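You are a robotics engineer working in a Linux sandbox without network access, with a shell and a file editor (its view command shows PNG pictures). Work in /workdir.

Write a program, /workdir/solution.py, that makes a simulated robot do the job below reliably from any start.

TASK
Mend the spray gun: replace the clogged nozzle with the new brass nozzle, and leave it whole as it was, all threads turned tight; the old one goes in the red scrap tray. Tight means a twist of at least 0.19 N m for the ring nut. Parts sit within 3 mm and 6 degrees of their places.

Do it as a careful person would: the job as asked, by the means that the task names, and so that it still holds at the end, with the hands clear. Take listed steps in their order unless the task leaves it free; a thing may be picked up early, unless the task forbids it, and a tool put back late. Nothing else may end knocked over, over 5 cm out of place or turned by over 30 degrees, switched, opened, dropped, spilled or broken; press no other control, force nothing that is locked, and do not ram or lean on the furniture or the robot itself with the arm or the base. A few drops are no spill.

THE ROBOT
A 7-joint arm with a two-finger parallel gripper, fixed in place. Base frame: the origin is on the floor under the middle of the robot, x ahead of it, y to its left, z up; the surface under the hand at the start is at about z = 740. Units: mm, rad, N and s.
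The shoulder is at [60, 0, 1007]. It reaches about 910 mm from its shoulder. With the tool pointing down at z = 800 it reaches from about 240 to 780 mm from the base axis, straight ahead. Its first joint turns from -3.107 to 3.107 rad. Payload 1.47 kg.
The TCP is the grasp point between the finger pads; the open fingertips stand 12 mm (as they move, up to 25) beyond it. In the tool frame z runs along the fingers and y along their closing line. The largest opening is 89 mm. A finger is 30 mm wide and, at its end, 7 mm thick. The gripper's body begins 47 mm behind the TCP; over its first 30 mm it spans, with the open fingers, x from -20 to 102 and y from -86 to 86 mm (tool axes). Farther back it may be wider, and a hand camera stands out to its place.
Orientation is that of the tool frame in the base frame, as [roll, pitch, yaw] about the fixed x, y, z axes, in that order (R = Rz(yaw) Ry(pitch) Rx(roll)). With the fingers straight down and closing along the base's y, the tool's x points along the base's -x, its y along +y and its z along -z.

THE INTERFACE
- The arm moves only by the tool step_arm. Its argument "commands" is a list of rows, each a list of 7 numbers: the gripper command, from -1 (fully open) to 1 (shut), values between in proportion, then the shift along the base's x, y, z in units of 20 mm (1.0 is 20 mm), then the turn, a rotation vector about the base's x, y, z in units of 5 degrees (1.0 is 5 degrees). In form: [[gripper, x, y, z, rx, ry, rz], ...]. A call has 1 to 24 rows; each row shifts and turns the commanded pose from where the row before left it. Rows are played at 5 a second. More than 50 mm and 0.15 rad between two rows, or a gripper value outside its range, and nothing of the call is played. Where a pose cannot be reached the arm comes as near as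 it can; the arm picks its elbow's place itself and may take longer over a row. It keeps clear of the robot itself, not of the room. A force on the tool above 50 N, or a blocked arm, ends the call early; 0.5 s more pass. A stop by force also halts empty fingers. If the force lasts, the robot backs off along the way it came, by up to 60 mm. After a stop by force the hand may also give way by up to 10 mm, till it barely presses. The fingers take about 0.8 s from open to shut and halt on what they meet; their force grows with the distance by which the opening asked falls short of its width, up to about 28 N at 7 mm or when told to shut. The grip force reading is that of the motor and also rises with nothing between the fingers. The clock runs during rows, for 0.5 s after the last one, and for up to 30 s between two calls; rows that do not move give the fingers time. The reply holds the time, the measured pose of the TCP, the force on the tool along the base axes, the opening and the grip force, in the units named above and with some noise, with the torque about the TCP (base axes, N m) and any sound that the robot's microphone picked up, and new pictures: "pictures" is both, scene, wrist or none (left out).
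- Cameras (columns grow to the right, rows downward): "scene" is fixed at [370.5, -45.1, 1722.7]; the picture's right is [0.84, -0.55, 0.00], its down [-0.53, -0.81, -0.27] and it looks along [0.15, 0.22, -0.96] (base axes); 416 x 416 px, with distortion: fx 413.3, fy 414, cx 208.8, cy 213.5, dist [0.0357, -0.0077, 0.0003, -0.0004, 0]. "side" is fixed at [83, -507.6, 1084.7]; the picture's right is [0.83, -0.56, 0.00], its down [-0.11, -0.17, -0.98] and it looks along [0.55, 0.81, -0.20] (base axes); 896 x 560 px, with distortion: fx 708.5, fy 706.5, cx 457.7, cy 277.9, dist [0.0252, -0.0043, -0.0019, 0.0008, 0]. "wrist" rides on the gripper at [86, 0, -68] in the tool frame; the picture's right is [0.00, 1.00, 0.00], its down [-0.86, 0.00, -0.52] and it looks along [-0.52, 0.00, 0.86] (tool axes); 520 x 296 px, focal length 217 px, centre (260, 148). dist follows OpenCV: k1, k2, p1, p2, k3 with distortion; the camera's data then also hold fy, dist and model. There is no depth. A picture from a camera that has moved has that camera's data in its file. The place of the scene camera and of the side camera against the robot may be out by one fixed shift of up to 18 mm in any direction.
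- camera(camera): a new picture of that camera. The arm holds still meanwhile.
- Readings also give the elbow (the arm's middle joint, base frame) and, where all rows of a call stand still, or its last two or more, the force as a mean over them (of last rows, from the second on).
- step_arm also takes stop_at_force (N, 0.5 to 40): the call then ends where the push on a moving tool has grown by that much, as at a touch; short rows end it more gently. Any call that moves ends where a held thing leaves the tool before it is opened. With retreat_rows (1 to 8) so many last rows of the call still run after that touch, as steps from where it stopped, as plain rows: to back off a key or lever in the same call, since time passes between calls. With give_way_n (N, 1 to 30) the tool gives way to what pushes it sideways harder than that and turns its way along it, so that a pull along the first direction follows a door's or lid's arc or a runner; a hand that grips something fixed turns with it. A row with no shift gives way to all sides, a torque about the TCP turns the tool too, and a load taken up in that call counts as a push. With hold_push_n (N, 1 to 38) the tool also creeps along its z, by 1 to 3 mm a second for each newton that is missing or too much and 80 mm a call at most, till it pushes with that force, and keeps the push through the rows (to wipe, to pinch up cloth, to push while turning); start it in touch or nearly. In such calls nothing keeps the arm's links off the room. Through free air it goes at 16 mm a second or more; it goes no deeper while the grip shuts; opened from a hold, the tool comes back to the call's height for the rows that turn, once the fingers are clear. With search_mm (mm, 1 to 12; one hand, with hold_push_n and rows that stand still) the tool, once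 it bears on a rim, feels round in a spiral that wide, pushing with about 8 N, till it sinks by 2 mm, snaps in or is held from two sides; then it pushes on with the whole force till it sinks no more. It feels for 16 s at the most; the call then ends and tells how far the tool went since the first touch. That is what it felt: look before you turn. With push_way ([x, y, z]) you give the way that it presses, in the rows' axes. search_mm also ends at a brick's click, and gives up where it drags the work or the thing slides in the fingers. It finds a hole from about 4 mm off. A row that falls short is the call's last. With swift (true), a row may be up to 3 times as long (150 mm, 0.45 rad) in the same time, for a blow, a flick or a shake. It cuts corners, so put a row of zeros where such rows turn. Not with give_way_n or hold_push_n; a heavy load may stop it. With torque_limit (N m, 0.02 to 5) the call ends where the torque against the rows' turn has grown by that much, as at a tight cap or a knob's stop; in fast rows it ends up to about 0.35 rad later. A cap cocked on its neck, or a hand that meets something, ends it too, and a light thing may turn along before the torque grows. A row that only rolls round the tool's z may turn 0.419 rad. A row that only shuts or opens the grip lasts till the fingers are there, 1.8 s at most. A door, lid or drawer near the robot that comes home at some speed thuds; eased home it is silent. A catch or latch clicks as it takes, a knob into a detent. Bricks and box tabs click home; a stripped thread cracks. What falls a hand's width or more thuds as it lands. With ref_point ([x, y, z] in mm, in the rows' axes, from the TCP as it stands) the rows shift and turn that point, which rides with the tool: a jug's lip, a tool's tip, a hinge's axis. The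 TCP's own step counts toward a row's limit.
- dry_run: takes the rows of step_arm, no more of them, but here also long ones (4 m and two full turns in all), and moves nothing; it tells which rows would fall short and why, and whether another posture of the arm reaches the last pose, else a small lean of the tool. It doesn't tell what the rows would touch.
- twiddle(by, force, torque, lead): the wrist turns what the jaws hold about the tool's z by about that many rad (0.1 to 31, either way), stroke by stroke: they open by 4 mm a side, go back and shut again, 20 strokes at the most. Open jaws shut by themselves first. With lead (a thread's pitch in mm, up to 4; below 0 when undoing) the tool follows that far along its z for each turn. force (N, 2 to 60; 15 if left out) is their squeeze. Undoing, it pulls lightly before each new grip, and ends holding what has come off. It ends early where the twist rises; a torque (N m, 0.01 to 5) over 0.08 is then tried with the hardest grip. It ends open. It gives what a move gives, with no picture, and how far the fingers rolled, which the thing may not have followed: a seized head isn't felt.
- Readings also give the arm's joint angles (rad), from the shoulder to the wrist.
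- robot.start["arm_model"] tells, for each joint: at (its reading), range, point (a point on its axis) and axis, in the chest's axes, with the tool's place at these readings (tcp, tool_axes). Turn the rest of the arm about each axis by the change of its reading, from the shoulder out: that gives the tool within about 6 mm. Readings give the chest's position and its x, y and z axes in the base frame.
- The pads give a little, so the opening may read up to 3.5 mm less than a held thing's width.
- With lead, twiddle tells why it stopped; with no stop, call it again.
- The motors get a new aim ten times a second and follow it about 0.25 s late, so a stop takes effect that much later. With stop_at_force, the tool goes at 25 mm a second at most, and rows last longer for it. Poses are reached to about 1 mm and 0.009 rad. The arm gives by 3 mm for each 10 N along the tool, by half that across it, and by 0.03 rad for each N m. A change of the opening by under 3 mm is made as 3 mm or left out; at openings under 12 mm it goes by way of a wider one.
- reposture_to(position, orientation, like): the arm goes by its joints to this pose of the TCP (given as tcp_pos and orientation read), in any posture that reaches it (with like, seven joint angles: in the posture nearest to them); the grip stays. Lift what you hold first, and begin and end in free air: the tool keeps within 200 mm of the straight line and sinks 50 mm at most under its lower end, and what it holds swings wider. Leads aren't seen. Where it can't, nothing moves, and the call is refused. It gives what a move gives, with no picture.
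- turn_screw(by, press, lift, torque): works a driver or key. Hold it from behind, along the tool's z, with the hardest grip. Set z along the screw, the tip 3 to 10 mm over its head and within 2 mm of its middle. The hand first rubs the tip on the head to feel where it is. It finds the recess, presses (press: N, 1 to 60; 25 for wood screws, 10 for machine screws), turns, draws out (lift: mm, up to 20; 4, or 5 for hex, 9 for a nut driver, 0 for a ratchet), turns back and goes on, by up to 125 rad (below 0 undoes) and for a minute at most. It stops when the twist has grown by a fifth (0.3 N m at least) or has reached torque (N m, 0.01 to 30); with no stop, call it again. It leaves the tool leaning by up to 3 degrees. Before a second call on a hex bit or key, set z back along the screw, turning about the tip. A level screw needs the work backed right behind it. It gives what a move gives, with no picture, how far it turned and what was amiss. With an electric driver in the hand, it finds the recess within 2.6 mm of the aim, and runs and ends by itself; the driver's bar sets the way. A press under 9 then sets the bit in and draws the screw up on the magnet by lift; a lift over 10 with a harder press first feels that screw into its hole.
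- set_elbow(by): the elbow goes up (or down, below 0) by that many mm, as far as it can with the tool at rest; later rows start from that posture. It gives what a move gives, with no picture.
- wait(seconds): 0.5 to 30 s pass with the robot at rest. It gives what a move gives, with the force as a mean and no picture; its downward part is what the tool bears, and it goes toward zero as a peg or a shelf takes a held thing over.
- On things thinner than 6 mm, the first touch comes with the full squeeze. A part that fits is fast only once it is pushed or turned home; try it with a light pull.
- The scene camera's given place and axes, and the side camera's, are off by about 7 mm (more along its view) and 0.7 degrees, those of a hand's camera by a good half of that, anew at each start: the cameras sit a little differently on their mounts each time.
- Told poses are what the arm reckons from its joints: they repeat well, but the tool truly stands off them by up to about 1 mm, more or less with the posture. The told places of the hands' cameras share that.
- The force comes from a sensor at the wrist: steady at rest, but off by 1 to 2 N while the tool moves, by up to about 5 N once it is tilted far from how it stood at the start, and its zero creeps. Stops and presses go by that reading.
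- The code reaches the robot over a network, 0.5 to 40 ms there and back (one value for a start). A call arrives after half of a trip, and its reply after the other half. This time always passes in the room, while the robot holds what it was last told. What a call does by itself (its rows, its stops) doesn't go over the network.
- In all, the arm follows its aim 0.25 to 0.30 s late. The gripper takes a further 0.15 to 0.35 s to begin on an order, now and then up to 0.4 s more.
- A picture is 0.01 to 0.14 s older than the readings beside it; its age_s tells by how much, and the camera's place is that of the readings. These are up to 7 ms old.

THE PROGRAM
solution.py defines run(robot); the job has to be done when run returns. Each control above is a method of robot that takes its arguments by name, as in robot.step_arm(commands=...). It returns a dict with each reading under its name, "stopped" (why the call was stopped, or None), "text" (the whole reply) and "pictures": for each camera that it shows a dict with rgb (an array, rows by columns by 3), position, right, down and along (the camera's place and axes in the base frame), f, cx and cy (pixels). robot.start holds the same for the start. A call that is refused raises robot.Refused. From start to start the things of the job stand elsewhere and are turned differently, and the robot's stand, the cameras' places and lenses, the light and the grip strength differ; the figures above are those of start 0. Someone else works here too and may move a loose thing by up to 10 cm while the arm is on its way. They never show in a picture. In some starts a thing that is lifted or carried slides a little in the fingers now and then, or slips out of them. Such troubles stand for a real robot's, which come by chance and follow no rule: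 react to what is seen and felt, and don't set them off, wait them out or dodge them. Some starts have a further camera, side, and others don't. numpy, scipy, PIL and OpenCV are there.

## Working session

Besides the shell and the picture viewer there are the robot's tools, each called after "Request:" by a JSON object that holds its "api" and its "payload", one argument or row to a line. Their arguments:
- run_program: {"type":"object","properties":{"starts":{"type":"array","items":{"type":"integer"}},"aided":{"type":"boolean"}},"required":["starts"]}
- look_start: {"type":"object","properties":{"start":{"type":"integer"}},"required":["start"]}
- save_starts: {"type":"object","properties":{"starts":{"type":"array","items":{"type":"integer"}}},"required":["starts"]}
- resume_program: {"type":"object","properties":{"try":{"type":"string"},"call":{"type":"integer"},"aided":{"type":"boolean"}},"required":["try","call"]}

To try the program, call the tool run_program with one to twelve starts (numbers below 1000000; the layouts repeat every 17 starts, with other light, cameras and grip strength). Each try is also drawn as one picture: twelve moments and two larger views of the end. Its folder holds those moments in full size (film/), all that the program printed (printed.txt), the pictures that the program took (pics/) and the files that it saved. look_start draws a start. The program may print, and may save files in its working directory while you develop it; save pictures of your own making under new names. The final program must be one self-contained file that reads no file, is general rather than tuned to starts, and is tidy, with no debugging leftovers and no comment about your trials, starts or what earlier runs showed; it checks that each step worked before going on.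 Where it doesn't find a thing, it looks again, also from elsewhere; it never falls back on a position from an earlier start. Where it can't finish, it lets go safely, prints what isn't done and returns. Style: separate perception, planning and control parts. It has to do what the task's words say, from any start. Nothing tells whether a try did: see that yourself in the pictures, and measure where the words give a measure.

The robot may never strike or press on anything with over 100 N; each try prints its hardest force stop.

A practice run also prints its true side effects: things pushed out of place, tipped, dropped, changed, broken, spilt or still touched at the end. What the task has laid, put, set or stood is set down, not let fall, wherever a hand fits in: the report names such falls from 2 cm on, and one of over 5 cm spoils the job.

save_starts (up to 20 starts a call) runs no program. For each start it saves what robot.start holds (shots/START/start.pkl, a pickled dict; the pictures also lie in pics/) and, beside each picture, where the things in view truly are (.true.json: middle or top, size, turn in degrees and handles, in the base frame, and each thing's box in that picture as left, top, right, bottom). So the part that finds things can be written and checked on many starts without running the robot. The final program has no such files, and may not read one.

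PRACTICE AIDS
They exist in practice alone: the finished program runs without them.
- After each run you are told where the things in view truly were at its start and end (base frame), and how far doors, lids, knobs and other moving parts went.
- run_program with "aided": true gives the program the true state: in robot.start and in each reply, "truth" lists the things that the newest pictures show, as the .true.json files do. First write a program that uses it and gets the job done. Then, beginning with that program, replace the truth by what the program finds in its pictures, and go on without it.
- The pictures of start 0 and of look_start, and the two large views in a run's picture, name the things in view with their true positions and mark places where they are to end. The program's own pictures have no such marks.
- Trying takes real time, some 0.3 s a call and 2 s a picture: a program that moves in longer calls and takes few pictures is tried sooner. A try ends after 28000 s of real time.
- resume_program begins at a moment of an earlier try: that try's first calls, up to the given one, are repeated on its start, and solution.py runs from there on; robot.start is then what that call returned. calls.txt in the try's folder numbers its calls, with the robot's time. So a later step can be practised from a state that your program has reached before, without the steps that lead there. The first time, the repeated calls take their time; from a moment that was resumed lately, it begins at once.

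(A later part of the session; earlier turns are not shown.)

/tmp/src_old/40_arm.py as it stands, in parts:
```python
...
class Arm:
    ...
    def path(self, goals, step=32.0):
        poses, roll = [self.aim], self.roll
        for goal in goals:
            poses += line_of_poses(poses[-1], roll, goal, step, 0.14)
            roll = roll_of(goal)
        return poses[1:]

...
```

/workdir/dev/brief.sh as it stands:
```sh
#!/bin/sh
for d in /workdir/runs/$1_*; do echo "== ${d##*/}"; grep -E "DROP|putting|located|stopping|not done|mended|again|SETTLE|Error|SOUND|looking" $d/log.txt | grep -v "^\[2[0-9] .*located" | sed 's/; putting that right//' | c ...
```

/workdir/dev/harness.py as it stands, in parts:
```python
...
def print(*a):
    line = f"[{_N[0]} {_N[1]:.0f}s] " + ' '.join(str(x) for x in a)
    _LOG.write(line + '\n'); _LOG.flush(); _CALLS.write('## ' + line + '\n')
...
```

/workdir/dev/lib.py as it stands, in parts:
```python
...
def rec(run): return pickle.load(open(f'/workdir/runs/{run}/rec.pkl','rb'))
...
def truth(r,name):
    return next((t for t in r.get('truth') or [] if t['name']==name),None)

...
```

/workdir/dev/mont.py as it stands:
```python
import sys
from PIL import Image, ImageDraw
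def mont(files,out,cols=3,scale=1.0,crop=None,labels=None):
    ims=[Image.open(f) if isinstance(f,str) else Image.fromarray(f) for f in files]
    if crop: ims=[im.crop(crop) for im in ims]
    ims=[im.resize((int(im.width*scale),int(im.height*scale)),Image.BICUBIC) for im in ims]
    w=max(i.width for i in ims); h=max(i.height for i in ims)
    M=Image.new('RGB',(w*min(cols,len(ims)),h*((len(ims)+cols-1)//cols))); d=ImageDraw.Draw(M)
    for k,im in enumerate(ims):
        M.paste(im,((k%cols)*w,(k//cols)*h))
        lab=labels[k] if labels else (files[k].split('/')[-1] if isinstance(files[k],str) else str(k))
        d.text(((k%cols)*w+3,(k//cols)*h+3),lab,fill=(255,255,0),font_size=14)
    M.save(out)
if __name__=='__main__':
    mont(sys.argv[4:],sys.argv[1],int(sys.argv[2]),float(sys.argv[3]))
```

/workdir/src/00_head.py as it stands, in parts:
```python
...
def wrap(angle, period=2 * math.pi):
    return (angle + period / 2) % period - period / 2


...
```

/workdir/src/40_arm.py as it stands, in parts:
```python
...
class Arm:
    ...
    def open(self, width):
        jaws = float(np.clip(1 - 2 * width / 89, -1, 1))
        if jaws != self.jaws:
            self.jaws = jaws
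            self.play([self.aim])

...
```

Request:
{"api": "run_program", "payload": {
  "starts": [52,53,54,55,56,57,58,59,60,61,62,63],
  "aided": true
}}

```text
start 52: the program ran to its end; ended at 601 s after 274 calls; force stops 0; side effects: none; picture: runs/024_start52/film.png
truly, at the start (base frame, mm): plaster spray gun middle [428.0, -522.0, 818.0], turned -132.0 degrees; brass nozzle middle [567.0, -313.0, 758.0], turned -98.0 degrees; air cap middle [456.0, -492.0, 914.0], turned -132.0 degrees; ring nut middle [456.0, -492.0, 893.0], turned -132.0 degrees; clogged nozzle middle [456.0, -492.0, 902.0], turned -132.0 degrees; gun scrap top [123.0, -592.0, 744.0], turned -114.0 degrees; red scrap tray middle [123.0, -592.0, 752.0], turned -114.0 degrees; spares board middle [511.0, -291.0, 751.0], turned -134.0 degrees
truly, at the end (base frame, mm): plaster spray gun middle [428.0, -522.0, 818.0], turned -132.0 degrees; brass nozzle middle [455.0, -493.0, 902.0], turned -58.0 degrees; air cap middle [455.0, -492.0, 914.0], turned -136.0 degrees; ring nut middle [455.0, -492.0, 893.0], turned -35.0 degrees; clogged nozzle middle [123.0, -593.0, 762.0], turned 168.0 degrees; gun scrap top [123.0, -592.0, 744.0], turned -114.0 degrees; red scrap tray middle [123.0, -592.0, 752.0], turned -114.0 degrees; blue work shorts middle [119.0, -934.0, 773.0], its own corners (two of the hem, then the upper outer ends) [[79.0, -958.0, 741.0], [177.0, -1044.0, 741.0], [250.0, -969.0, 746.0], [164.0, -846.0, 742.0]], the middle of its top edge [187.0, -973.0, 741.0], 18% lying open

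start 53: the program ran to its end; ended at 388 s after 185 calls; force stops 0; side effects: none; picture: runs/024_start53/film.png
truly, at the start (base frame, mm): plaster spray gun middle [592.0, 417.0, 818.0], turned -45.0 degrees; brass nozzle middle [394.0, 462.0, 758.0], turned 15.0 degrees; air cap middle [563.0, 445.0, 914.0], turned -45.0 degrees; ring nut middle [563.0, 445.0, 893.0], turned -45.0 degrees; clogged nozzle middle [563.0, 445.0, 902.0], turned -45.0 degrees; gun scrap top [691.0, 156.0, 744.0], turned -17.0 degrees
truly, at the end (base frame, mm): plaster spray gun middle [592.0, 417.0, 818.0], turned -45.0 degrees; brass nozzle middle [563.0, 446.0, 902.0], turned 83.0 degrees; air cap middle [563.0, 445.0, 914.0], turned -45.0 degrees; ring nut middle [563.0, 445.0, 893.0], turned 157.0 degrees; clogged nozzle middle [693.0, 154.0, 762.0], turned -75.0 degrees; gun scrap top [691.0, 156.0, 744.0], turned -17.0 degrees; red scrap tray middle [691.0, 156.0, 752.0], turned -17.0 degrees; blue work shorts middle [1005.0, 119.0, 773.0], its own corners (two of the hem, then the upper outer ends) [[1029.0, 80.0, 741.0], [1114.0, 177.0, 741.0], [1040.0, 251.0, 746.0], [917.0, 164.0, 742.0]], the middle of its top edge [1043.0, 187.0, 741.0], 18% lying open

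start 54: the program ran to its end; ended at 460 s after 218 calls; force stops 0; side effects: none; picture: runs/024_start54/film.png
truly, at the start (base frame, mm): plaster spray gun middle [525.0, 132.0, 818.0], turned -69.0 degrees; brass nozzle middle [559.0, 345.0, 768.0], turned 34.0 degrees; air cap middle [511.0, 170.0, 914.0], turned -69.0 degrees; ring nut middle [511.0, 170.0, 893.0], turned -69.0 degrees; clogged nozzle middle [511.0, 170.0, 902.0], turned -69.0 degrees; gun scrap top [596.0, -131.0, 744.0], turned -88.0 degrees
truly, at the end (base frame, mm): plaster spray gun middle [525.0, 132.0, 818.0], turned -69.0 degrees; brass nozzle middle [511.0, 170.0, 902.0], turned 15.0 degrees; air cap middle [511.0, 170.0, 914.0], turned -74.0 degrees; ring nut middle [511.0, 170.0, 893.0], turned -157.0 degrees; clogged nozzle middle [596.0, -133.0, 762.0], turned -9.0 degrees; gun scrap top [597.0, -131.0, 744.0], turned -88.0 degrees; red scrap tray middle [597.0, -131.0, 752.0], turned -88.0 degrees; blue work shorts middle [744.0, -327.0, 773.0], its own corners (two of the hem, then the upper outer ends) [[734.0, -372.0, 741.0], [863.0, -363.0, 741.0], [862.0, -259.0, 746.0], [714.0, -233.0, 742.0]], the middle of its top edge [820.0, -306.0, 741.0], 18% lying open; spray gun leaflet middle [863.0, 151.0, 873.0], turned -96.0 degrees

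start 55: the program ran to its end; ended at 387 s after 189 calls; force stops 0; side effects: none; picture: runs/024_start55/film.png
truly, at the start (base frame, mm): plaster spray gun middle [427.0, 362.0, 818.0], turned -73.0 degrees; brass nozzle middle [261.0, 544.0, 758.0], turned -45.0 degrees; air cap middle [416.0, 401.0, 914.0], turned -73.0 degrees; ring nut middle [416.0, 401.0, 893.0], turned -73.0 degrees; clogged nozzle middle [416.0, 401.0, 902.0], turned -73.0 degrees; gun scrap top [616.0, 241.0, 744.0], turned -51.0 degrees; red scrap tray middle [616.0, 241.0, 752.0], turned -51.0 degrees
truly, at the end (base frame, mm): plaster spray gun middle [427.0, 362.0, 818.0], turned -73.0 degrees; brass nozzle middle [416.0, 401.0, 902.0], turned -67.0 degrees; air cap middle [415.0, 401.0, 914.0], turned -73.0 degrees; ring nut middle [416.0, 401.0, 893.0], turned -138.0 degrees; clogged nozzle middle [617.0, 243.0, 762.0], turned -133.0 degrees; gun scrap top [616.0, 241.0, 744.0], turned -51.0 degrees; red scrap tray middle [616.0, 241.0, 752.0], turned -51.0 degrees; blue work shorts middle [934.0, 189.0, 773.0], its own corners (two of the hem, then the upper outer ends) [[958.0, 150.0, 741.0], [1044.0, 248.0, 741.0], [969.0, 321.0, 746.0], [847.0, 234.0, 742.0]], the middle of its top edge [973.0, 257.0, 741.0], 18% lying open

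start 56: the program ran to its end; ended at 454 s after 220 calls; force stops 0; side effects: none; picture: runs/024_start56/film.png
truly, at the start (base frame, mm): plaster spray gun middle [498.0, -182.0, 818.0], turned -160.0 degrees; brass nozzle middle [638.0, 49.0, 751.0], turned -102.0 degrees; air cap middle [536.0, -168.0, 914.0], turned -160.0 degrees; ring nut middle [536.0, -168.0, 893.0], turned -160.0 degrees; clogged nozzle middle [536.0, -168.0, 902.0], turned -160.0 degrees; gun scrap top [555.0, -435.0, 744.0], turned -90.0 degrees
truly, at the end (base frame, mm): plaster spray gun middle [498.0, -182.0, 818.0], turned -160.0 degrees; brass nozzle middle [536.0, -169.0, 902.0], turned -160.0 degrees; air cap middle [536.0, -169.0, 914.0], turned -160.0 degrees; ring nut middle [536.0, -169.0, 893.0], turned 142.0 degrees; clogged nozzle middle [554.0, -434.0, 762.0], turned 170.0 degrees; gun scrap top [555.0, -435.0, 744.0], turned -90.0 degrees; red scrap tray middle [555.0, -435.0, 752.0], turned -90.0 degrees; blue work shorts middle [744.0, -677.0, 773.0], its own corners (two of the hem, then the upper outer ends) [[734.0, -722.0, 741.0], [863.0, -713.0, 741.0], [862.0, -609.0, 746.0], [714.0, -583.0, 742.0]], the middle of its top edge [820.0, -656.0, 741.0], 18% lying open; spray gun leaflet middle [894.0, -232.0, 873.0], turned -87.0 degrees

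start 57: the program ran to its end; ended at 498 s after 221 calls; force stops 0; side effects: none; picture: runs/024_start57/film.png
truly, at the start (base frame, mm): plaster spray gun middle [640.0, 231.0, 818.0], turned -123.0 degrees; brass nozzle middle [555.0, 459.0, 758.0], turned -75.0 degrees; air cap middle [662.0, 265.0, 914.0], turned -123.0 degrees; ring nut middle [662.0, 265.0, 893.0], turned -123.0 degrees; clogged nozzle middle [662.0, 265.0, 902.0], turned -123.0 degrees; gun scrap top [569.0, 29.0, 744.0], turned -90.0 degrees; red scrap tray middle [569.0, 29.0, 752.0], turned -90.0 degrees
truly, at the end (base frame, mm): plaster spray gun middle [640.0, 231.0, 818.0], turned -123.0 degrees; brass nozzle middle [662.0, 265.0, 902.0], turned -93.0 degrees; air cap middle [662.0, 265.0, 914.0], turned -124.0 degrees; ring nut middle [662.0, 265.0, 893.0], turned -163.0 degrees; clogged nozzle middle [569.0, 29.0, 755.0], turned -159.0 degrees; gun scrap top [569.0, 29.0, 744.0], turned -90.0 degrees; red scrap tray middle [569.0, 29.0, 752.0], turned -90.0 degrees; blue work shorts middle [744.0, -227.0, 773.0], its own corners (two of the hem, then the upper outer ends) [[734.0, -272.0, 741.0], [863.0, -263.0, 741.0], [862.0, -159.0, 746.0], [714.0, -133.0, 742.0]], the middle of its top edge [820.0, -206.0, 741.0], 18% lying open; spray gun leaflet middle [876.0, 217.0, 873.0], turned -87.0 degrees

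start 58: the program ran to its end; ended at 397 s after 193 calls; force stops 0; side effects: none; picture: runs/024_start58/film.png
truly, at the start (base frame, mm): plaster spray gun middle [547.0, 184.0, 818.0], turned -153.0 degrees; brass nozzle middle [607.0, 401.0, 758.0], turned -63.0 degrees; air cap middle [583.0, 203.0, 914.0], turned -153.0 degrees; ring nut middle [583.0, 203.0, 893.0], turned -153.0 degrees; clogged nozzle middle [583.0, 203.0, 902.0], turned -153.0 degrees; gun scrap top [587.0, -26.0, 744.0], turned -90.0 degrees; red scrap tray middle [587.0, -26.0, 752.0], turned -90.0 degrees
truly, at the end (base frame, mm): plaster spray gun middle [547.0, 184.0, 818.0], turned -153.0 degrees; brass nozzle middle [583.0, 203.0, 902.0], turned -77.0 degrees; air cap middle [583.0, 203.0, 914.0], turned -152.0 degrees; ring nut middle [583.0, 203.0, 893.0], turned -167.0 degrees; clogged nozzle middle [587.0, -26.0, 762.0], turned 177.0 degrees; gun scrap top [588.0, -26.0, 744.0], turned -90.0 degrees; red scrap tray middle [588.0, -26.0, 752.0], turned -90.0 degrees; spray gun leaflet middle [847.0, 151.0, 873.0], turned -77.0 degrees; blue work shorts middle [744.0, -276.0, 773.0], its own corners (two of the hem, then the upper outer ends) [[734.0, -322.0, 741.0], [863.0, -313.0, 741.0], [862.0, -209.0, 746.0], [714.0, -183.0, 742.0]], the middle of its top edge [820.0, -256.0, 741.0], 18% lying open

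start 59: the program ran to its end; ended at 422 s after 199 calls; force stops 0; side effects: none; picture: runs/024_start59/film.png
truly, at the start (base frame, mm): plaster spray gun middle [634.0, -220.0, 818.0], turned -60.0 degrees; brass nozzle middle [611.0, 92.0, 758.0], turned -176.0 degrees; air cap middle [614.0, -185.0, 914.0], turned -60.0 degrees; ring nut middle [614.0, -185.0, 893.0], turned -60.0 degrees; clogged nozzle middle [614.0, -185.0, 902.0], turned -60.0 degrees; gun scrap top [541.0, -428.0, 744.0], turned -90.0 degrees
truly, at the end (base frame, mm): plaster spray gun middle [634.0, -220.0, 818.0], turned -60.0 degrees; brass nozzle middle [614.0, -185.0, 902.0], turned -118.0 degrees; air cap middle [615.0, -185.0, 914.0], turned -60.0 degrees; ring nut middle [614.0, -185.0, 893.0], turned -164.0 degrees; clogged nozzle middle [542.0, -431.0, 762.0], turned -90.0 degrees; gun scrap top [541.0, -428.0, 744.0], turned -90.0 degrees; red scrap tray middle [541.0, -428.0, 752.0], turned -90.0 degrees; blue work shorts middle [744.0, -677.0, 773.0], its own corners (two of the hem, then the upper outer ends) [[734.0, -722.0, 741.0], [863.0, -713.0, 741.0], [862.0, -609.0, 746.0], [714.0, -583.0, 742.0]], the middle of its top edge [820.0, -656.0, 741.0], 18% lying open; spray gun leaflet middle [880.0, -256.0, 873.0], turned -97.0 degrees

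start 60: the program ran to its end; ended at 613 s after 276 calls; force stops 0; side effects: none; picture: runs/024_start60/film.png
truly, at the start (base frame, mm): plaster spray gun middle [648.0, -35.0, 818.0], turned -74.0 degrees; brass nozzle middle [714.0, 207.0, 751.0], turned -97.0 degrees; air cap middle [636.0, 4.0, 914.0], turned -74.0 degrees; ring nut middle [636.0, 4.0, 893.0], turned -74.0 degrees; clogged nozzle middle [636.0, 4.0, 902.0], turned -74.0 degrees; gun scrap top [610.0, -290.0, 744.0], turned -61.0 degrees
truly, at the end (base frame, mm): plaster spray gun middle [648.0, -35.0, 818.0], turned -74.0 degrees; brass nozzle middle [636.0, 4.0, 902.0], turned 127.0 degrees; air cap middle [636.0, 4.0, 914.0], turned -74.0 degrees; ring nut middle [636.0, 4.0, 893.0], turned 102.0 degrees; clogged nozzle middle [607.0, -288.0, 762.0], turned -60.0 degrees; gun scrap top [610.0, -290.0, 744.0], turned -61.0 degrees; red scrap tray middle [610.0, -290.0, 752.0], turned -61.0 degrees; spray gun leaflet middle [885.0, -157.0, 873.0], turned -81.0 degrees; blue work shorts middle [794.0, -527.0, 773.0], its own corners (two of the hem, then the upper outer ends) [[784.0, -572.0, 741.0], [913.0, -563.0, 741.0], [912.0, -459.0, 746.0], [764.0, -433.0, 742.0]], the middle of its top edge [870.0, -506.0, 741.0], 18% lying open

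start 61: the program ran to its end; ended at 964 s after 456 calls; force stops 0; side effects: none; picture: runs/024_start61/film.png
truly, at the start (base frame, mm): plaster spray gun middle [487.0, 155.0, 818.0], turned -76.0 degrees; brass nozzle middle [616.0, 422.0, 767.0], turned 172.0 degrees; air cap middle [477.0, 194.0, 914.0], turned -76.0 degrees; ring nut middle [477.0, 194.0, 893.0], turned -76.0 degrees; clogged nozzle middle [477.0, 194.0, 902.0], turned -76.0 degrees; gun scrap top [522.0, -77.0, 744.0], turned -129.0 degrees; spares board middle [579.0, 390.0, 751.0], turned -89.0 degrees; red scrap tray middle [522.0, -77.0, 752.0], turned -129.0 degrees
truly, at the end (base frame, mm): plaster spray gun middle [487.0, 155.0, 818.0], turned -76.0 degrees; brass nozzle middle [478.0, 194.0, 902.0], turned 87.0 degrees; air cap middle [478.0, 194.0, 914.0], turned 104.0 degrees; ring nut middle [477.0, 194.0, 893.0], turned -3.0 degrees; clogged nozzle middle [521.0, -75.0, 762.0], turned -77.0 degrees; gun scrap top [522.0, -77.0, 744.0], turned -129.0 degrees; red scrap tray middle [522.0, -77.0, 752.0], turned -129.0 degrees; blue work shorts middle [744.0, -327.0, 773.0], its own corners (two of the hem, then the upper outer ends) [[734.0, -372.0, 741.0], [863.0, -363.0, 741.0], [862.0, -259.0, 746.0], [714.0, -233.0, 742.0]], the middle of its top edge [820.0, -306.0, 741.0], 18% lying open; spray gun leaflet middle [865.0, 121.0, 873.0], turned -83.0 degrees

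start 62: the program ran to its end; ended at 463 s after 225 calls; force stops 0; side effects: none; picture: runs/024_start62/film.png
truly, at the start (base frame, mm): plaster spray gun middle [727.0, 134.0, 818.0], turned -84.0 degrees; brass nozzle middle [614.0, 452.0, 751.0], turned 173.0 degrees; air cap middle [722.0, 174.0, 914.0], turned -84.0 degrees; ring nut middle [722.0, 174.0, 893.0], turned -84.0 degrees; clogged nozzle middle [722.0, 174.0, 902.0], turned -84.0 degrees; gun scrap top [647.0, -129.0, 744.0], turned -93.0 degrees
truly, at the end (base frame, mm): plaster spray gun middle [727.0, 134.0, 818.0], turned -84.0 degrees; brass nozzle middle [722.0, 174.0, 902.0], turned -153.0 degrees; air cap middle [722.0, 175.0, 914.0], turned -84.0 degrees; ring nut middle [722.0, 174.0, 893.0], turned -176.0 degrees; clogged nozzle middle [646.0, -128.0, 762.0], turned -173.0 degrees; gun scrap top [647.0, -129.0, 744.0], turned -93.0 degrees; red scrap tray middle [647.0, -129.0, 752.0], turned -93.0 degrees; blue work shorts middle [794.0, -327.0, 773.0], its own corners (two of the hem, then the upper outer ends) [[784.0, -372.0, 741.0], [913.0, -363.0, 741.0], [912.0, -259.0, 746.0], [764.0, -233.0, 742.0]], the middle of its top edge [870.0, -306.0, 741.0], 18% lying open; spray gun leaflet middle [948.0, 136.0, 873.0], turned -94.0 degrees

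start 63: the program ran to its end; ended at 413 s after 204 calls; force stops 0; side effects: none; picture: runs/024_start63/film.png
truly, at the start (base frame, mm): plaster spray gun middle [572.0, 149.0, 818.0], turned -69.0 degrees; brass nozzle middle [615.0, 436.0, 767.0], turned 94.0 degrees; air cap middle [557.0, 187.0, 914.0], turned -69.0 degrees; ring nut middle [557.0, 187.0, 893.0], turned -69.0 degrees; clogged nozzle middle [557.0, 187.0, 902.0], turned -69.0 degrees; gun scrap top [533.0, -62.0, 744.0], turned -77.0 degrees; red scrap tray middle [533.0, -62.0, 752.0], turned -77.0 degrees
truly, at the end (base frame, mm): plaster spray gun middle [572.0, 149.0, 818.0], turned -69.0 degrees; brass nozzle middle [558.0, 187.0, 902.0], turned 77.0 degrees; air cap middle [558.0, 187.0, 914.0], turned -68.0 degrees; ring nut middle [557.0, 187.0, 893.0], turned 129.0 degrees; clogged nozzle middle [534.0, -63.0, 762.0], turned -129.0 degrees; gun scrap top [533.0, -62.0, 744.0], turned -77.0 degrees; red scrap tray middle [533.0, -62.0, 752.0], turned -77.0 degrees; spray gun leaflet middle [814.0, 61.0, 873.0], turned -82.0 degrees; blue work shorts middle [744.0, -327.0, 773.0], its own corners (two of the hem, then the upper outer ends) [[734.0, -372.0, 741.0], [863.0, -363.0, 741.0], [862.0, -259.0, 746.0], [714.0, -233.0, 742.0]], the middle of its top edge [820.0, -306.0, 741.0], 18% lying open
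```

```bash
cd /workdir; dev/brief.sh 024 | cut -c1-120
```

```text
== 024_start52
[67 132s] the ring nut has slipped out
[71 138s] located ring nut [ 366.8 -375.9  750.8] 1.6 -174
[139 288s] the ring nut has slipped out
[143 294s] located ring nut [ 365.9 -370.8  750.5] 1.4 137
[151 313s] the ring nut has slipped out
[159 332s] located ring nut [ 275.6 -303.   750.5] 1.5 168
[167 351s] the ring nut has slipped out
[175 370s] located ring nut [ 245.9 -386.4  751.4] 176.0 -18
[189 406s] located ring nut [ 215.5 -350.5  767.2] 91.2 -150
[203 441s] located ring nut [ 189.4 -325.7  750.6] 1.7 75
[210 456s] the ring nut has slipped out
[214 463s] located ring nut [ 189.5 -327.9  750.6] 1.7 63
[274 601s] the spray gun is mended
== 024_start53
[185 388s] the spray gun is mended
== 024_start54
[133 271s] the air cap doesn't sit right
[218 460s] the spray gun is mended
== 024_start55
[189 387s] the spray gun is mended
== 024_start56
[109 212s] located brass nozzle [466.3 175.6 750. ] 89.3 18
[124 252s] located brass nozzle [665.6 -48.  757.7] 1.7 -64
[136 282s] search [-1.9  0.5 -0.4] [ 0.1 -0.4  1.4] stopped in row 2: it sank and bears again, or is held from two sides
[220 454s] the spray gun is mended
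== 024_start57
[89 180s] the clogged nozzle has slipped out
[114 249s] located clogged nozzle [690.3 179.1 750.7] 91.0 -69
[221 498s] the spray gun is mended
== 024_start58
[109 221s] search [-2.2 -0.7 -0.6] [0.2 0.6 1. ] stopped in row 2: it sank and bears again, or is held from two sides; t
[193 397s] the spray gun is mended
== 024_start59
[132 276s] the ring nut isn't where it was
[140 294s] located ring nut [ 467.4 -166.   749.8] 1.1 125
[199 422s] the spray gun is mended
== 024_start60
[90 183s] the clogged nozzle has slipped out
[94 190s] located clogged nozzle [635.6   3.4 903.1] 1.6 0
[122 248s] located brass nozzle [516.1 251.1 750.4] 89.9 23
[130 269s] the brass nozzle has slipped out
[138 287s] located brass nozzle [541.7 271.5 750.8] 89.6 34
[145 304s] the brass nozzle has slipped out
[149 311s] located brass nozzle [564.  274.5 751.4] 89.4 35
[157 331s] the brass nozzle has slipped out
[161 338s] located brass nozzle [476.7 218.3 750.9] 86.9 35
[176 378s] located brass nozzle [490.6 151.7 758.2] 1.8 -61
[195 420s] the air cap isn't where it was
[203 443s] located air cap [ 481.7 -172.9  757.6] 0.2 85
[276 613s] the spray gun is mended
== 024_start61
[102 206s] the brass nozzle has slipped out
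[137 288s] located brass nozzle [716.3 457.2 750.8] 87.7 -150
[152 323s] located brass nozzle [438.4 475.  750.5] 92.6 121
[166 359s] located brass nozzle [390.2 501.5 758.1] 1.0 122
[178 387s] search [-0.9 -0.6 -0.7] [0.1 0.2 0.8] stopped in row 2: it sank and bears again, or is held from two sides; t
[192 418s] the air cap has slipped out
[196 424s] located air cap [632.3 237.7 757.8] 0.5 91
[214 484s] SETTLE [-0.9 -1.7 -2.5] [0.1 0.2 0.4]
[231 528s] search [-1.5  1.5  1.2] [ 0.2 -0.6  1.4] stopped in row 2: it sank and bears again, or is held from two sides
[291 628s] the head isn't whole and tight; opening it again
[332 706s] the ring nut has slipped out
[336 714s] located ring nut [477.7 194.8 903.6] 0.7 -133
[377 794s] the air cap doesn't sit right
[456 964s] the spray gun is mended
== 024_start62
[112 219s] located brass nozzle [463.6 350.7 749.5] 88.3 84
[126 254s] located brass nozzle [440.3 299.2 757.3] 0.4 58
[225 463s] the spray gun is mended
== 024_start63
[204 414s] the spray gun is mended
```

```bash
cd /workdir && for s in 52 54 61; do echo == $s; grep -E "air cap|head |tight|screw " runs/024_start$s/log.txt | grep -v "unscrew" | cut -c1-150 | awk '!/tight 0.[01]/' | tail -62 | grep -vE " screw .* None"; done | cut -c1-150 | head -120
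```

```text
== 52
[80 165s] set down air cap True [ 0.5 -0.5 -0.2] -1.19 0
[114 230s] head brass nozzle [ 455.9 -492.6  740.6] (array([-0.5, -0.3, -0.9]), 0.6, -0.0, 0.62)
[117 241s] pick axial air cap [ 0.2 -0.2  0. ] 0.53 -1.15 0 46.5 [38.8  0. ]
[123 252s] hold air cap [ 0.1  0.  31.9] (array([-0.4, -0.2, 32.7]), -0.2, 0.53)
[125 257s] set on air cap True [ 0.3 -0.5 -0.5] [-0.1  0.2  1. ]
[126 258s] hold air cap [-0.4 -0.2 32.7] (array([-1. , -0.1, 33. ]), 0.5, 0.55)
[131 266s] head air cap [ 455.7 -492.6  740.6] (array([-0.5, -1.2, -0.5]), 0.7, -0.4, 0.47)
[259 569s] screw [ 455.  -491.6  905.8] [-0.4  1.4  1.9] -0.22 25.68 stopped in row 14: the torque grew by the amount asked; the commanded pose is now
[262 571s] tight 0.24 0.32 [-0.3  0.1  2.8] 54.1
[264 573s] tight 0.29 0.276 [-0.3 -0.1  2.9] 54.1
[270 584s] head air cap [ 455.5 -492.3  740.6] (array([-0.5, -1.7,  0.4]), 2.7, -3.8, 0.46)
[270 584s] head ring nut [ 455.5 -492.3  740.6] (array([-0.5,  0. , -0.3]), 1.5, 0.0, 0.55)
== 54
[82 167s] set down air cap True [ 0.5 -0.4  0. ] -1.94 0
[116 236s] head brass nozzle [509.5 169.9 738.7] (array([0.7, 0.5, 0.3]), 1.7, 0.0, 0.56)
[119 246s] pick axial air cap [-1.2 -0.   0. ] 0.55 1.18 0 46.5 [38.8  0. ]
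[125 257s] hold air cap [-0.3 -0.  31.5] (array([-0.1, -1. , 30.9]), -3.2, 0.45)
[127 262s] set on air cap True [-0.1  0.4  0.7] [-0.3 -0.6  0.4]
[128 263s] hold air cap [-0.1 -1.  30.9] (array([ 0.2, -1.1, 30.6]), -0.0, 0.46)
[133 271s] head air cap [509.3 170.1 738.7] (array([-0.1,  0.1, -0.5]), 0.9, 5.4, 0.45)
[133 271s] the air cap doesn't sit right; putting that right
[135 282s] pick axial air cap [-0.   0.6  0. ] 0.53 -1.41 0 46.5 [8.3 0. ]
[141 294s] hold air cap [ 0.6  0.  31.3] (array([ 0.7,  0.8, 31.2]), 1.8, 0.57)
[144 300s] set on air cap True [0.2 0.7 0.2] [-0.1  0.4  0.7]
[145 301s] hold air cap [ 0.7  0.8 31.2] (array([ 0.6,  1. , 31.1]), -0.3, 0.61)
[150 309s] head air cap [509.7 169.7 738.7] (array([-0.1, -1.5,  0.2]), 0.7, -1.5, 0.5)
[193 418s] screw [511.1 170.  906.1] [0.3 0.2 0.5] -0.17 21.67 stopped in row 14: the torque grew by the amount asked; the commanded pose is now the m
[198 423s] tight 0.22 0.272 [-0.3 -0.8  3. ] 55.2
[200 424s] tight 0.24 0.232 [-0.3 -0.4  2.9] 55.2
[206 430s] tight 0.26 0.112 [ 0.8 -0.1  3.1] 54.5
[208 431s] tight 0.3 0.07 [ 0.5 -0.7  3.4] 54.5
[214 443s] head air cap [509.4 170.3 738.7] (array([ 1.1, -1.4, -0.4]), 1.5, -3.0, 0.5)
[214 443s] head ring nut [509.4 170.3 738.7] (array([ 0.3, -0.5,  0.2]), 0.2, 0.0, 0.52)
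== 61
[77 158s] set down air cap True [1.  0.1 0.4] 1.43 0
[184 398s] head brass nozzle [477.9 194.5 740.3] (array([ 0.3,  0.1, -0.4]), 0.5, 0.0, 0.62)
[187 409s] pick axial air cap [-0.6 -0.3  0. ] 0.61 -1.78 0 46.5 [38.6  0. ]
[192 418s] the air cap has slipped out; putting that right
[196 424s] examine air cap [615.4 224.5 740.2] 0.58
[196 424s] located air cap [632.3 237.7 757.8] 0.5 91
[198 439s] pick axial air cap [-0.2  0.3  0. ] 0.59 -1.44 0 46.5 [38.2  0. ]
[204 450s] hold air cap [ 0.3  0.1 31.4] (array([ 0.2, -0. , 31.4]), 0.4, 0.58)
[207 456s] set on air cap True [-0.3  0.3  4.8] [0.3 0.  0.2]
[209 474s] hold air cap [ 0.2 -0.  31.4] (array([ 0.2, -0.1, 36.4]), 0.9, 0.56)
[218 490s] head air cap [478.  194.6 740.3] (array([-0.9, -1. , -0.1]), 0.5, 1.6, 0.55)
[268 602s] screw [476.8 194.2 911.7] [-0.2  0.1  1.1] -0.17 25.6 stopped in row 14: the torque grew by the amount asked; the commanded pose is now the
[275 608s] tight 0.21 0.28 [-0.5 -1.2  3.4] 55.6
[277 610s] tight 0.23 0.241 [-0.2 -0.4  3.4] 55.1
[283 615s] tight 0.28 0.122 [2.  1.2 3.1] 54.3
[285 617s] tight 0.3 0.081 [ 0.3 -0.2  3.7] 54.3
[291 628s] head air cap [477.9 194.6 740.3] (array([ 0. , -0.7, -0.1]), 0.4, 37.0, 0.55)
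[291 628s] head ring nut [477.9 194.6 740.3] (array([-0. ,  0.3,  0.2]), 0.7, 0.0, 0.51)
[291 628s] the head isn't whole and tight; opening it again
[336 714s] head ring nut [477.8 194.6 740.3] (array([-0. ,  0.3, 10.3]), 0.7, 0.0, 0.49)
[359 764s] set down air cap True [-0.5 -0.2  0.7] 1.42 0
[363 770s] pick axial air cap [ 0.6 -0.1  0. ] 0.42 1.36 0 46.5 [38.6  0. ]
[369 780s] hold air cap [ 0.4 -0.1 31.5] (array([ 0.4,  0.6, 31.3]), -0.1, 0.32)
[371 785s] set on air cap True [ 0.2 -0.3  0.2] [-0.1 -0.1  1. ]
[372 786s] hold air cap [ 0.4  0.6 31.3] (array([ 0.7,  0.5, 31.1]), 0.8, 0.32)
[377 794s] head air cap [477.8 194.6 740.3] (array([ 0.3, -0.1, -0.2]), 0.2, 35.3, 0.55)
[377 794s] the air cap doesn't sit right; putting that right
[379 805s] pick axial air cap [ 0.1 -0.2  0. ] 0.51 -1.13 0 46.5 [8.6 0. ]
[385 817s] hold air cap [-0.1 -0.2 31.7] (array([-0.5, -0.5, 31.8]), -0.0, 0.58)
[387 822s] set on air cap True [ 0.4 -0.3 -0.2] [-0.4  0.1  1.3]
[388 823s] hold air cap [-0.5 -0.5 31.8] (array([-0.7, -0.3, 31.9]), 0.1, 0.57)
[394 836s] head air cap [477.9 194.4 740.3] (array([ 0.7, -0.8, -0.4]), 0.2, 0.6, 0.55)
[431 923s] screw [476.5 194.1 912.3] [0.5 0.8 0.9] -0.16 21.67 stopped in row 14: the torque grew by the amount asked; the commanded pose is now the m
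[436 928s] tight 0.21 0.252 [0.1 0.  3. ] 55.1
[438 929s] tight 0.25 0.215 [-0.4 -0.1  2.7] 55.1
[440 931s] tight 0.21 0.171 [0.  0.2 3.2] 55.1
[444 935s] tight 0.25 0.089 [-0.3  0.4  3.4] 54.3
[446 936s] tight 0.3 0.054 [-0.3  0.2  3.2] 54.3
[452 947s] head air cap [477.9 194.7 740.3] (array([ 0.7, -0.8, -0.2]), 0.7, 0.9, 0.56)
[452 947s] head ring nut [477.9 194.7 740.3] (array([-0. ,  0.1, -0.1]), 0.7, 0.0, 0.51)
```

```bash
cd /workdir && cat > dev/t_cap.py <<'E'
import sys; sys.path.insert(0,'/workdir/dev')
from lib import *
R=rec(sys.argv[1]); last=None; g=None
for k,(n,kw,r) in enumerate(R):
    t=truth(r,'air cap'); g=truth(r,'plaster spray gun') or g
    if t:
        c=(round(wrap(t['yaw']-g['yaw'],360)),t['tilt'],round(t['centre'][2]/4))
        if c!=last and t['centre'][2]>905: print(k,c[:2],t['centre'],{a:b for a,b in kw.items() if a!='commands'},r.get('tcp_pos'),r.get('force'),r.get('width'),r['snap']['load'] and r['snap']['load'][0]) if k else 0
        last=c
E
python3 dev/t_cap.py 024_start54 | tail -32 | cut -c1-170; python3 dev/t_cap.py 024_start52 | tail -12 | cut -c1-170
```

```text
80 (0, 0) [510.0, 169.0, 959.0] {'stop_at_force': 5.0} [509.6, 170.7, 971.2] [-0.1, 0.1, -0.5] 31.9 air cap
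124 (-2, 0) [510.0, 170.0, 958.0] {} [509.7, 170.3, 970.5] [0.1, 0.2, -0.2] 31.9 air cap
126 (1, 0) [511.0, 170.0, 958.0] {} [510.1, 170.9, 970.4] [-0.2, 0.4, -0.4] 31.9 air cap
127 (1, 0) [510.0, 171.0, 914.0] {'stop_at_force': 3.0} [510.2, 171.5, 926.3] [-0.2, -0.3, 0.1] 31.9 air cap
138 (3, 0) [510.0, 170.0, 914.0] {} [508.9, 171.4, 925.7] [0.0, -0.1, 0.0] 32.4 None
139 (3, 0) [510.0, 169.0, 959.0] {'stop_at_force': 5.0} [509.1, 170.6, 971.0] [-0.3, 0.4, -0.4] 32.4 air cap
140 (1, 0) [510.0, 169.0, 959.0] {} [509.5, 170.1, 970.7] [0.0, 0.0, 0.0] 32.4 air cap
142 (-1, 1) [512.0, 168.0, 959.0] {} [511.1, 169.4, 970.6] [0.3, -0.1, -0.3] 32.4 air cap
143 (-1, 1) [512.0, 168.0, 927.0] {'stop_at_force': 3.0} [511.2, 169.4, 938.7] [-0.4, 0.6, 0.6] 32.4 air cap
144 (-1, 1) [512.0, 168.0, 914.0] {'stop_at_force': 3.0} [511.2, 169.7, 926.1] [-0.3, 0.7, 0.5] 32.4 air cap
146 (-1, 0) [511.0, 169.0, 914.0] {} [511.0, 168.7, 926.1] [0.0, 0.3, 0.2] 46.8 None
162 (0, 0) [511.0, 169.0, 914.0] {'stop_at_force': 3.0} [511.4, 169.9, 923.9] [-0.1, 0.3, 0.4] 55.2 ring nut
163 (-1, 0) [510.0, 170.0, 914.0] {'stop_at_force': 3.0} [511.8, 169.9, 923.6] [0.1, -0.1, -0.7] 55.2 ring nut
164 (-5, 0) [511.0, 170.0, 914.0] {'hold_push_n': 5, 'search_mm': 6, 'push_way': [0, 0, -1]} [511.0, 170.6, 915.1] [-1.6, -0.5, 3.9] 54.5 ring nut
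77 (-1, 0) [456.0, -492.0, 914.0] {} [455.3, -493.0, 928.7] [0.0, 0.2, 0.1] 32.0 None
78 (-1, 0) [456.0, -492.0, 958.0] {'stop_at_force': 5.0} [455.3, -492.6, 972.7] [-0.3, -0.1, -0.4] 32.0 air cap
122 (-1, 0) [457.0, -492.0, 958.0] {} [456.6, -492.0, 972.7] [-0.1, -0.1, -0.3] 32.0 air cap
124 (0, 0) [455.0, -493.0, 958.0] {} [454.8, -493.7, 972.4] [-0.1, 0.1, -0.3] 32.0 air cap
125 (0, 0) [455.0, -494.0, 914.0] {'stop_at_force': 3.0} [454.9, -494.1, 928.8] [-0.2, 0.2, 0.8] 32.0 air cap
225 (-1, 0) [456.0, -492.0, 914.0] {'stop_at_force': 3.0} [455.9, -491.7, 918.3] [-0.4, 1.2, -1.0] 54.7 ring nut
226 (-2, 0) [456.0, -493.0, 914.0] {'pictures': 'wrist'} [455.7, -491.9, 919.5] [0.0, 0.3, -0.5] 54.7 ring nut
228 (-4, 0) [456.0, -492.0, 914.0] {'torque_limit': 0.12} [456.3, -492.1, 916.9] [2.5, 0.6, -0.2] 54.4 ring nut
```

```bash
cd /workdir && python3 dev/t_cap.py 024_start61 | sed -n '2,40p' | cut -c1-170; cat > dev/t_capyaw.py <<'E'
import sys,re; sys.path.insert(0,'/workdir/dev')
from lib import *
rows=[]
for d in [d for a in sys.argv[1:] for d in sorted(glob.glob(f'/workdir/runs/{a}_*'))]:
    R=rec(os.path.basename(d)); out=[]
    for line in open(d+'/log.txt'):
        m=re.match(r'\[(\d+) \d+s\] head air cap .*\(array\(\[([^\]]*)\]\), ([\d.-]+), ([\d.-]+), ([\d.]+)',line)
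        if m and abs(float(m[2].split(',')[2]))<2.5:
            k=int(m[1]); t,g=truth(R[k][2],'air cap'),truth(R[k][2],'plaster spray gun')
            if t and g and abs(wrap(t['yaw']-g['yaw'],180))<12: out.append((wrap(t['yaw']-g['yaw'],180),wrap(float(m[4]),180),'ring nut' in R[k][2]['snap']['mounted']))
    rows+=out; print(os.path.basename(d),' '.join('%s%+.0f/%+.1f'%('R'*r,a,b) for a,b,r in out),end=' | ')
A=np.array(rows,float); print()
for r in (0,1):
    B=A[A[:,2]==r]; e=B[:,1]-B[:,0]; print(r,len(B),'true',B[:,0].mean().round(2),B[:,0].std().round(2),'err',e.mean().round(2),e.std().round(2),np.abs(e).max())
E
python3 dev/t_capyaw.py 018 020 021 024
```

```text
75 (-1, 0) [478.0, 194.0, 959.0] {'stop_at_force': 5.0} [477.9, 194.4, 972.9] [-0.3, -0.2, -0.2] 32.1 air cap
203 (0, 0) [478.0, 194.0, 959.0] {} [478.0, 194.7, 972.3] [-0.6, 0.0, -0.7] 32.1 air cap
205 (-1, 0) [478.0, 193.0, 959.0] {} [478.1, 194.0, 972.0] [-0.6, -0.1, -0.7] 32.1 air cap
206 (0, 0) [478.0, 194.0, 914.0] {'stop_at_force': 3.0} [477.8, 194.7, 932.5] [-0.6, -0.1, 0.2] 32.1 air cap
208 (1, 1) [476.0, 192.0, 914.0] {'hold_push_n': 5, 'search_mm': 6, 'push_way': [0, 0, -1]} [475.9, 193.0, 932.6] [1.3, 2.2, 6.6] 32.1 air cap
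211 (1, 0) [476.0, 193.0, 914.0] {} [475.9, 193.3, 932.4] [-0.3, -0.1, -0.2] 46.4 None
231 (2, 1) [476.0, 195.0, 914.0] {'hold_push_n': 5, 'search_mm': 6, 'push_way': [0, 0, -1]} [475.1, 196.4, 919.7] [-0.3, -0.5, 0.8] 55.6 ring nut
233 (-146, 0) [477.0, 196.0, 914.0] {'torque_limit': 0.12} [476.5, 195.3, 919.8] [1.2, -0.5, 3.3] 55.6 ring nut
235 (-143, 0) [477.0, 193.0, 914.0] {} [475.4, 196.1, 919.0] [-0.5, 0.0, -0.3] 65.6 ring nut
356 (-144, 0) [479.0, 194.0, 914.0] {} [478.5, 194.0, 927.8] [-0.3, 0.0, 0.0] 32.4 None
357 (-144, 0) [478.0, 195.0, 958.0] {'stop_at_force': 5.0} [478.3, 194.7, 972.5] [-0.4, 0.2, -0.5] 32.4 air cap
368 (-145, 0) [479.0, 194.0, 958.0] {} [478.3, 193.8, 971.5] [-0.4, 0.1, -0.4] 32.7 air cap
371 (-145, 0) [478.0, 194.0, 914.0] {'stop_at_force': 3.0} [477.6, 194.0, 927.8] [-0.6, 0.1, 0.5] 32.7 air cap
382 (-144, 0) [478.0, 194.0, 914.0] {} [477.9, 193.7, 928.0] [-0.5, 0.0, 0.1] 32.1 None
383 (-144, 0) [478.0, 194.0, 959.0] {'stop_at_force': 5.0} [478.0, 194.2, 972.8] [-0.6, 0.0, -0.4] 32.1 air cap
384 (-180, 0) [478.0, 194.0, 958.0] {} [478.0, 193.9, 971.9] [-0.4, -0.1, -0.4] 32.1 air cap
386 (-180, 1) [477.0, 193.0, 958.0] {} [477.4, 193.0, 971.7] [-0.8, -0.1, -0.6] 32.1 air cap
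387 (-180, 1) [478.0, 193.0, 914.0] {'stop_at_force': 3.0} [478.5, 193.1, 927.9] [-1.0, 0.2, 0.9] 32.1 air cap
389 (-180, 0) [478.0, 193.0, 914.0] {} [478.6, 193.1, 927.9] [-0.6, 0.1, 0.4] 46.4 None
018_start21  | 018_start22 -2/-0.7 | 018_start23 +0/+1.2 R+0/+1.5 | 018_start24  | 018_start25 -3/-3.5 | 018_start26  | 018_start27  | 018_start28 -1/-1.3 R-1/-1.4 | 018_start29  | 018_start30 +0/-0.6 +0/-1.6 +0/-0.4 +0/-0.7 +0/-1.4 +0/-0.6 +0/-0.8 +0/-0.1 +0/-0.6 | 018_start31 -1/-2.0 R-1/-0.4 | 018_start32 +0/+0.1 R+0/+0.1 | 020_start103 +0/+1.3 R+0/+0.6 | 020_start33 +1/+2.0 R+1/+1.9 | 020_start34 -1/+0.2 R-2/-1.1 | 020_start35 -1/-0.6 R-1/+0.2 | 020_start36  | 020_start37 +0/+1.8 R+0/+0.1 | 020_start38 +0/+0.0 R+0/-0.4 | 020_start39 +0/+1.9 R+0/+1.0 | 021_start40  | 021_start41 +1/+1.7 R+1/+1.0 | 021_start42 +1/+1.4 R+1/+1.3 | 021_start43 +0/-1.2 R+0/+0.4 | 021_start44 -1/+0.0 R-1/+0.5 | 021_start45  | 021_start46 +3/+2.9 +0/+0.0 R+1/-0.2 | 021_start47 +10/+8.9 -1/+0.1 | 021_start48 -4/-3.6 +0/-0.5 | 021_start49  | 021_start50 +2/+1.5 | 021_start51 +10/+10.8 +1/+1.5 R+0/+1.7 | 024_start52 +0/-0.4 R-4/-3.8 | 024_start53 +0/-1.0 R+0/-0.6 | 024_start54 +1/+5.4 -1/-1.5 R-5/-3.0 | 024_start55 +0/+0.1 R+0/+0.5 | 024_start56 +0/+1.8 R+0/+1.1 | 024_start57 +0/-0.3 R-1/-0.4 | 024_start58 +1/+1.2 R+1/+1.5 | 024_start59 +0/-1.9 R+0/-0.5 | 024_start60 +0/-1.0 R+0/-0.7 | 024_start61 +1/+1.6 +0/+0.6 R+0/+0.9 | 024_start62 +0/+1.5 R+0/+0.7 | 024_start63 +1/+0.4 R+1/+0.5 | 
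0 49 true 0.35 2.26 err 0.13 1.11 4.400000000000006
1 29 true -0.34 1.35 err 0.45 0.77 2.0
```

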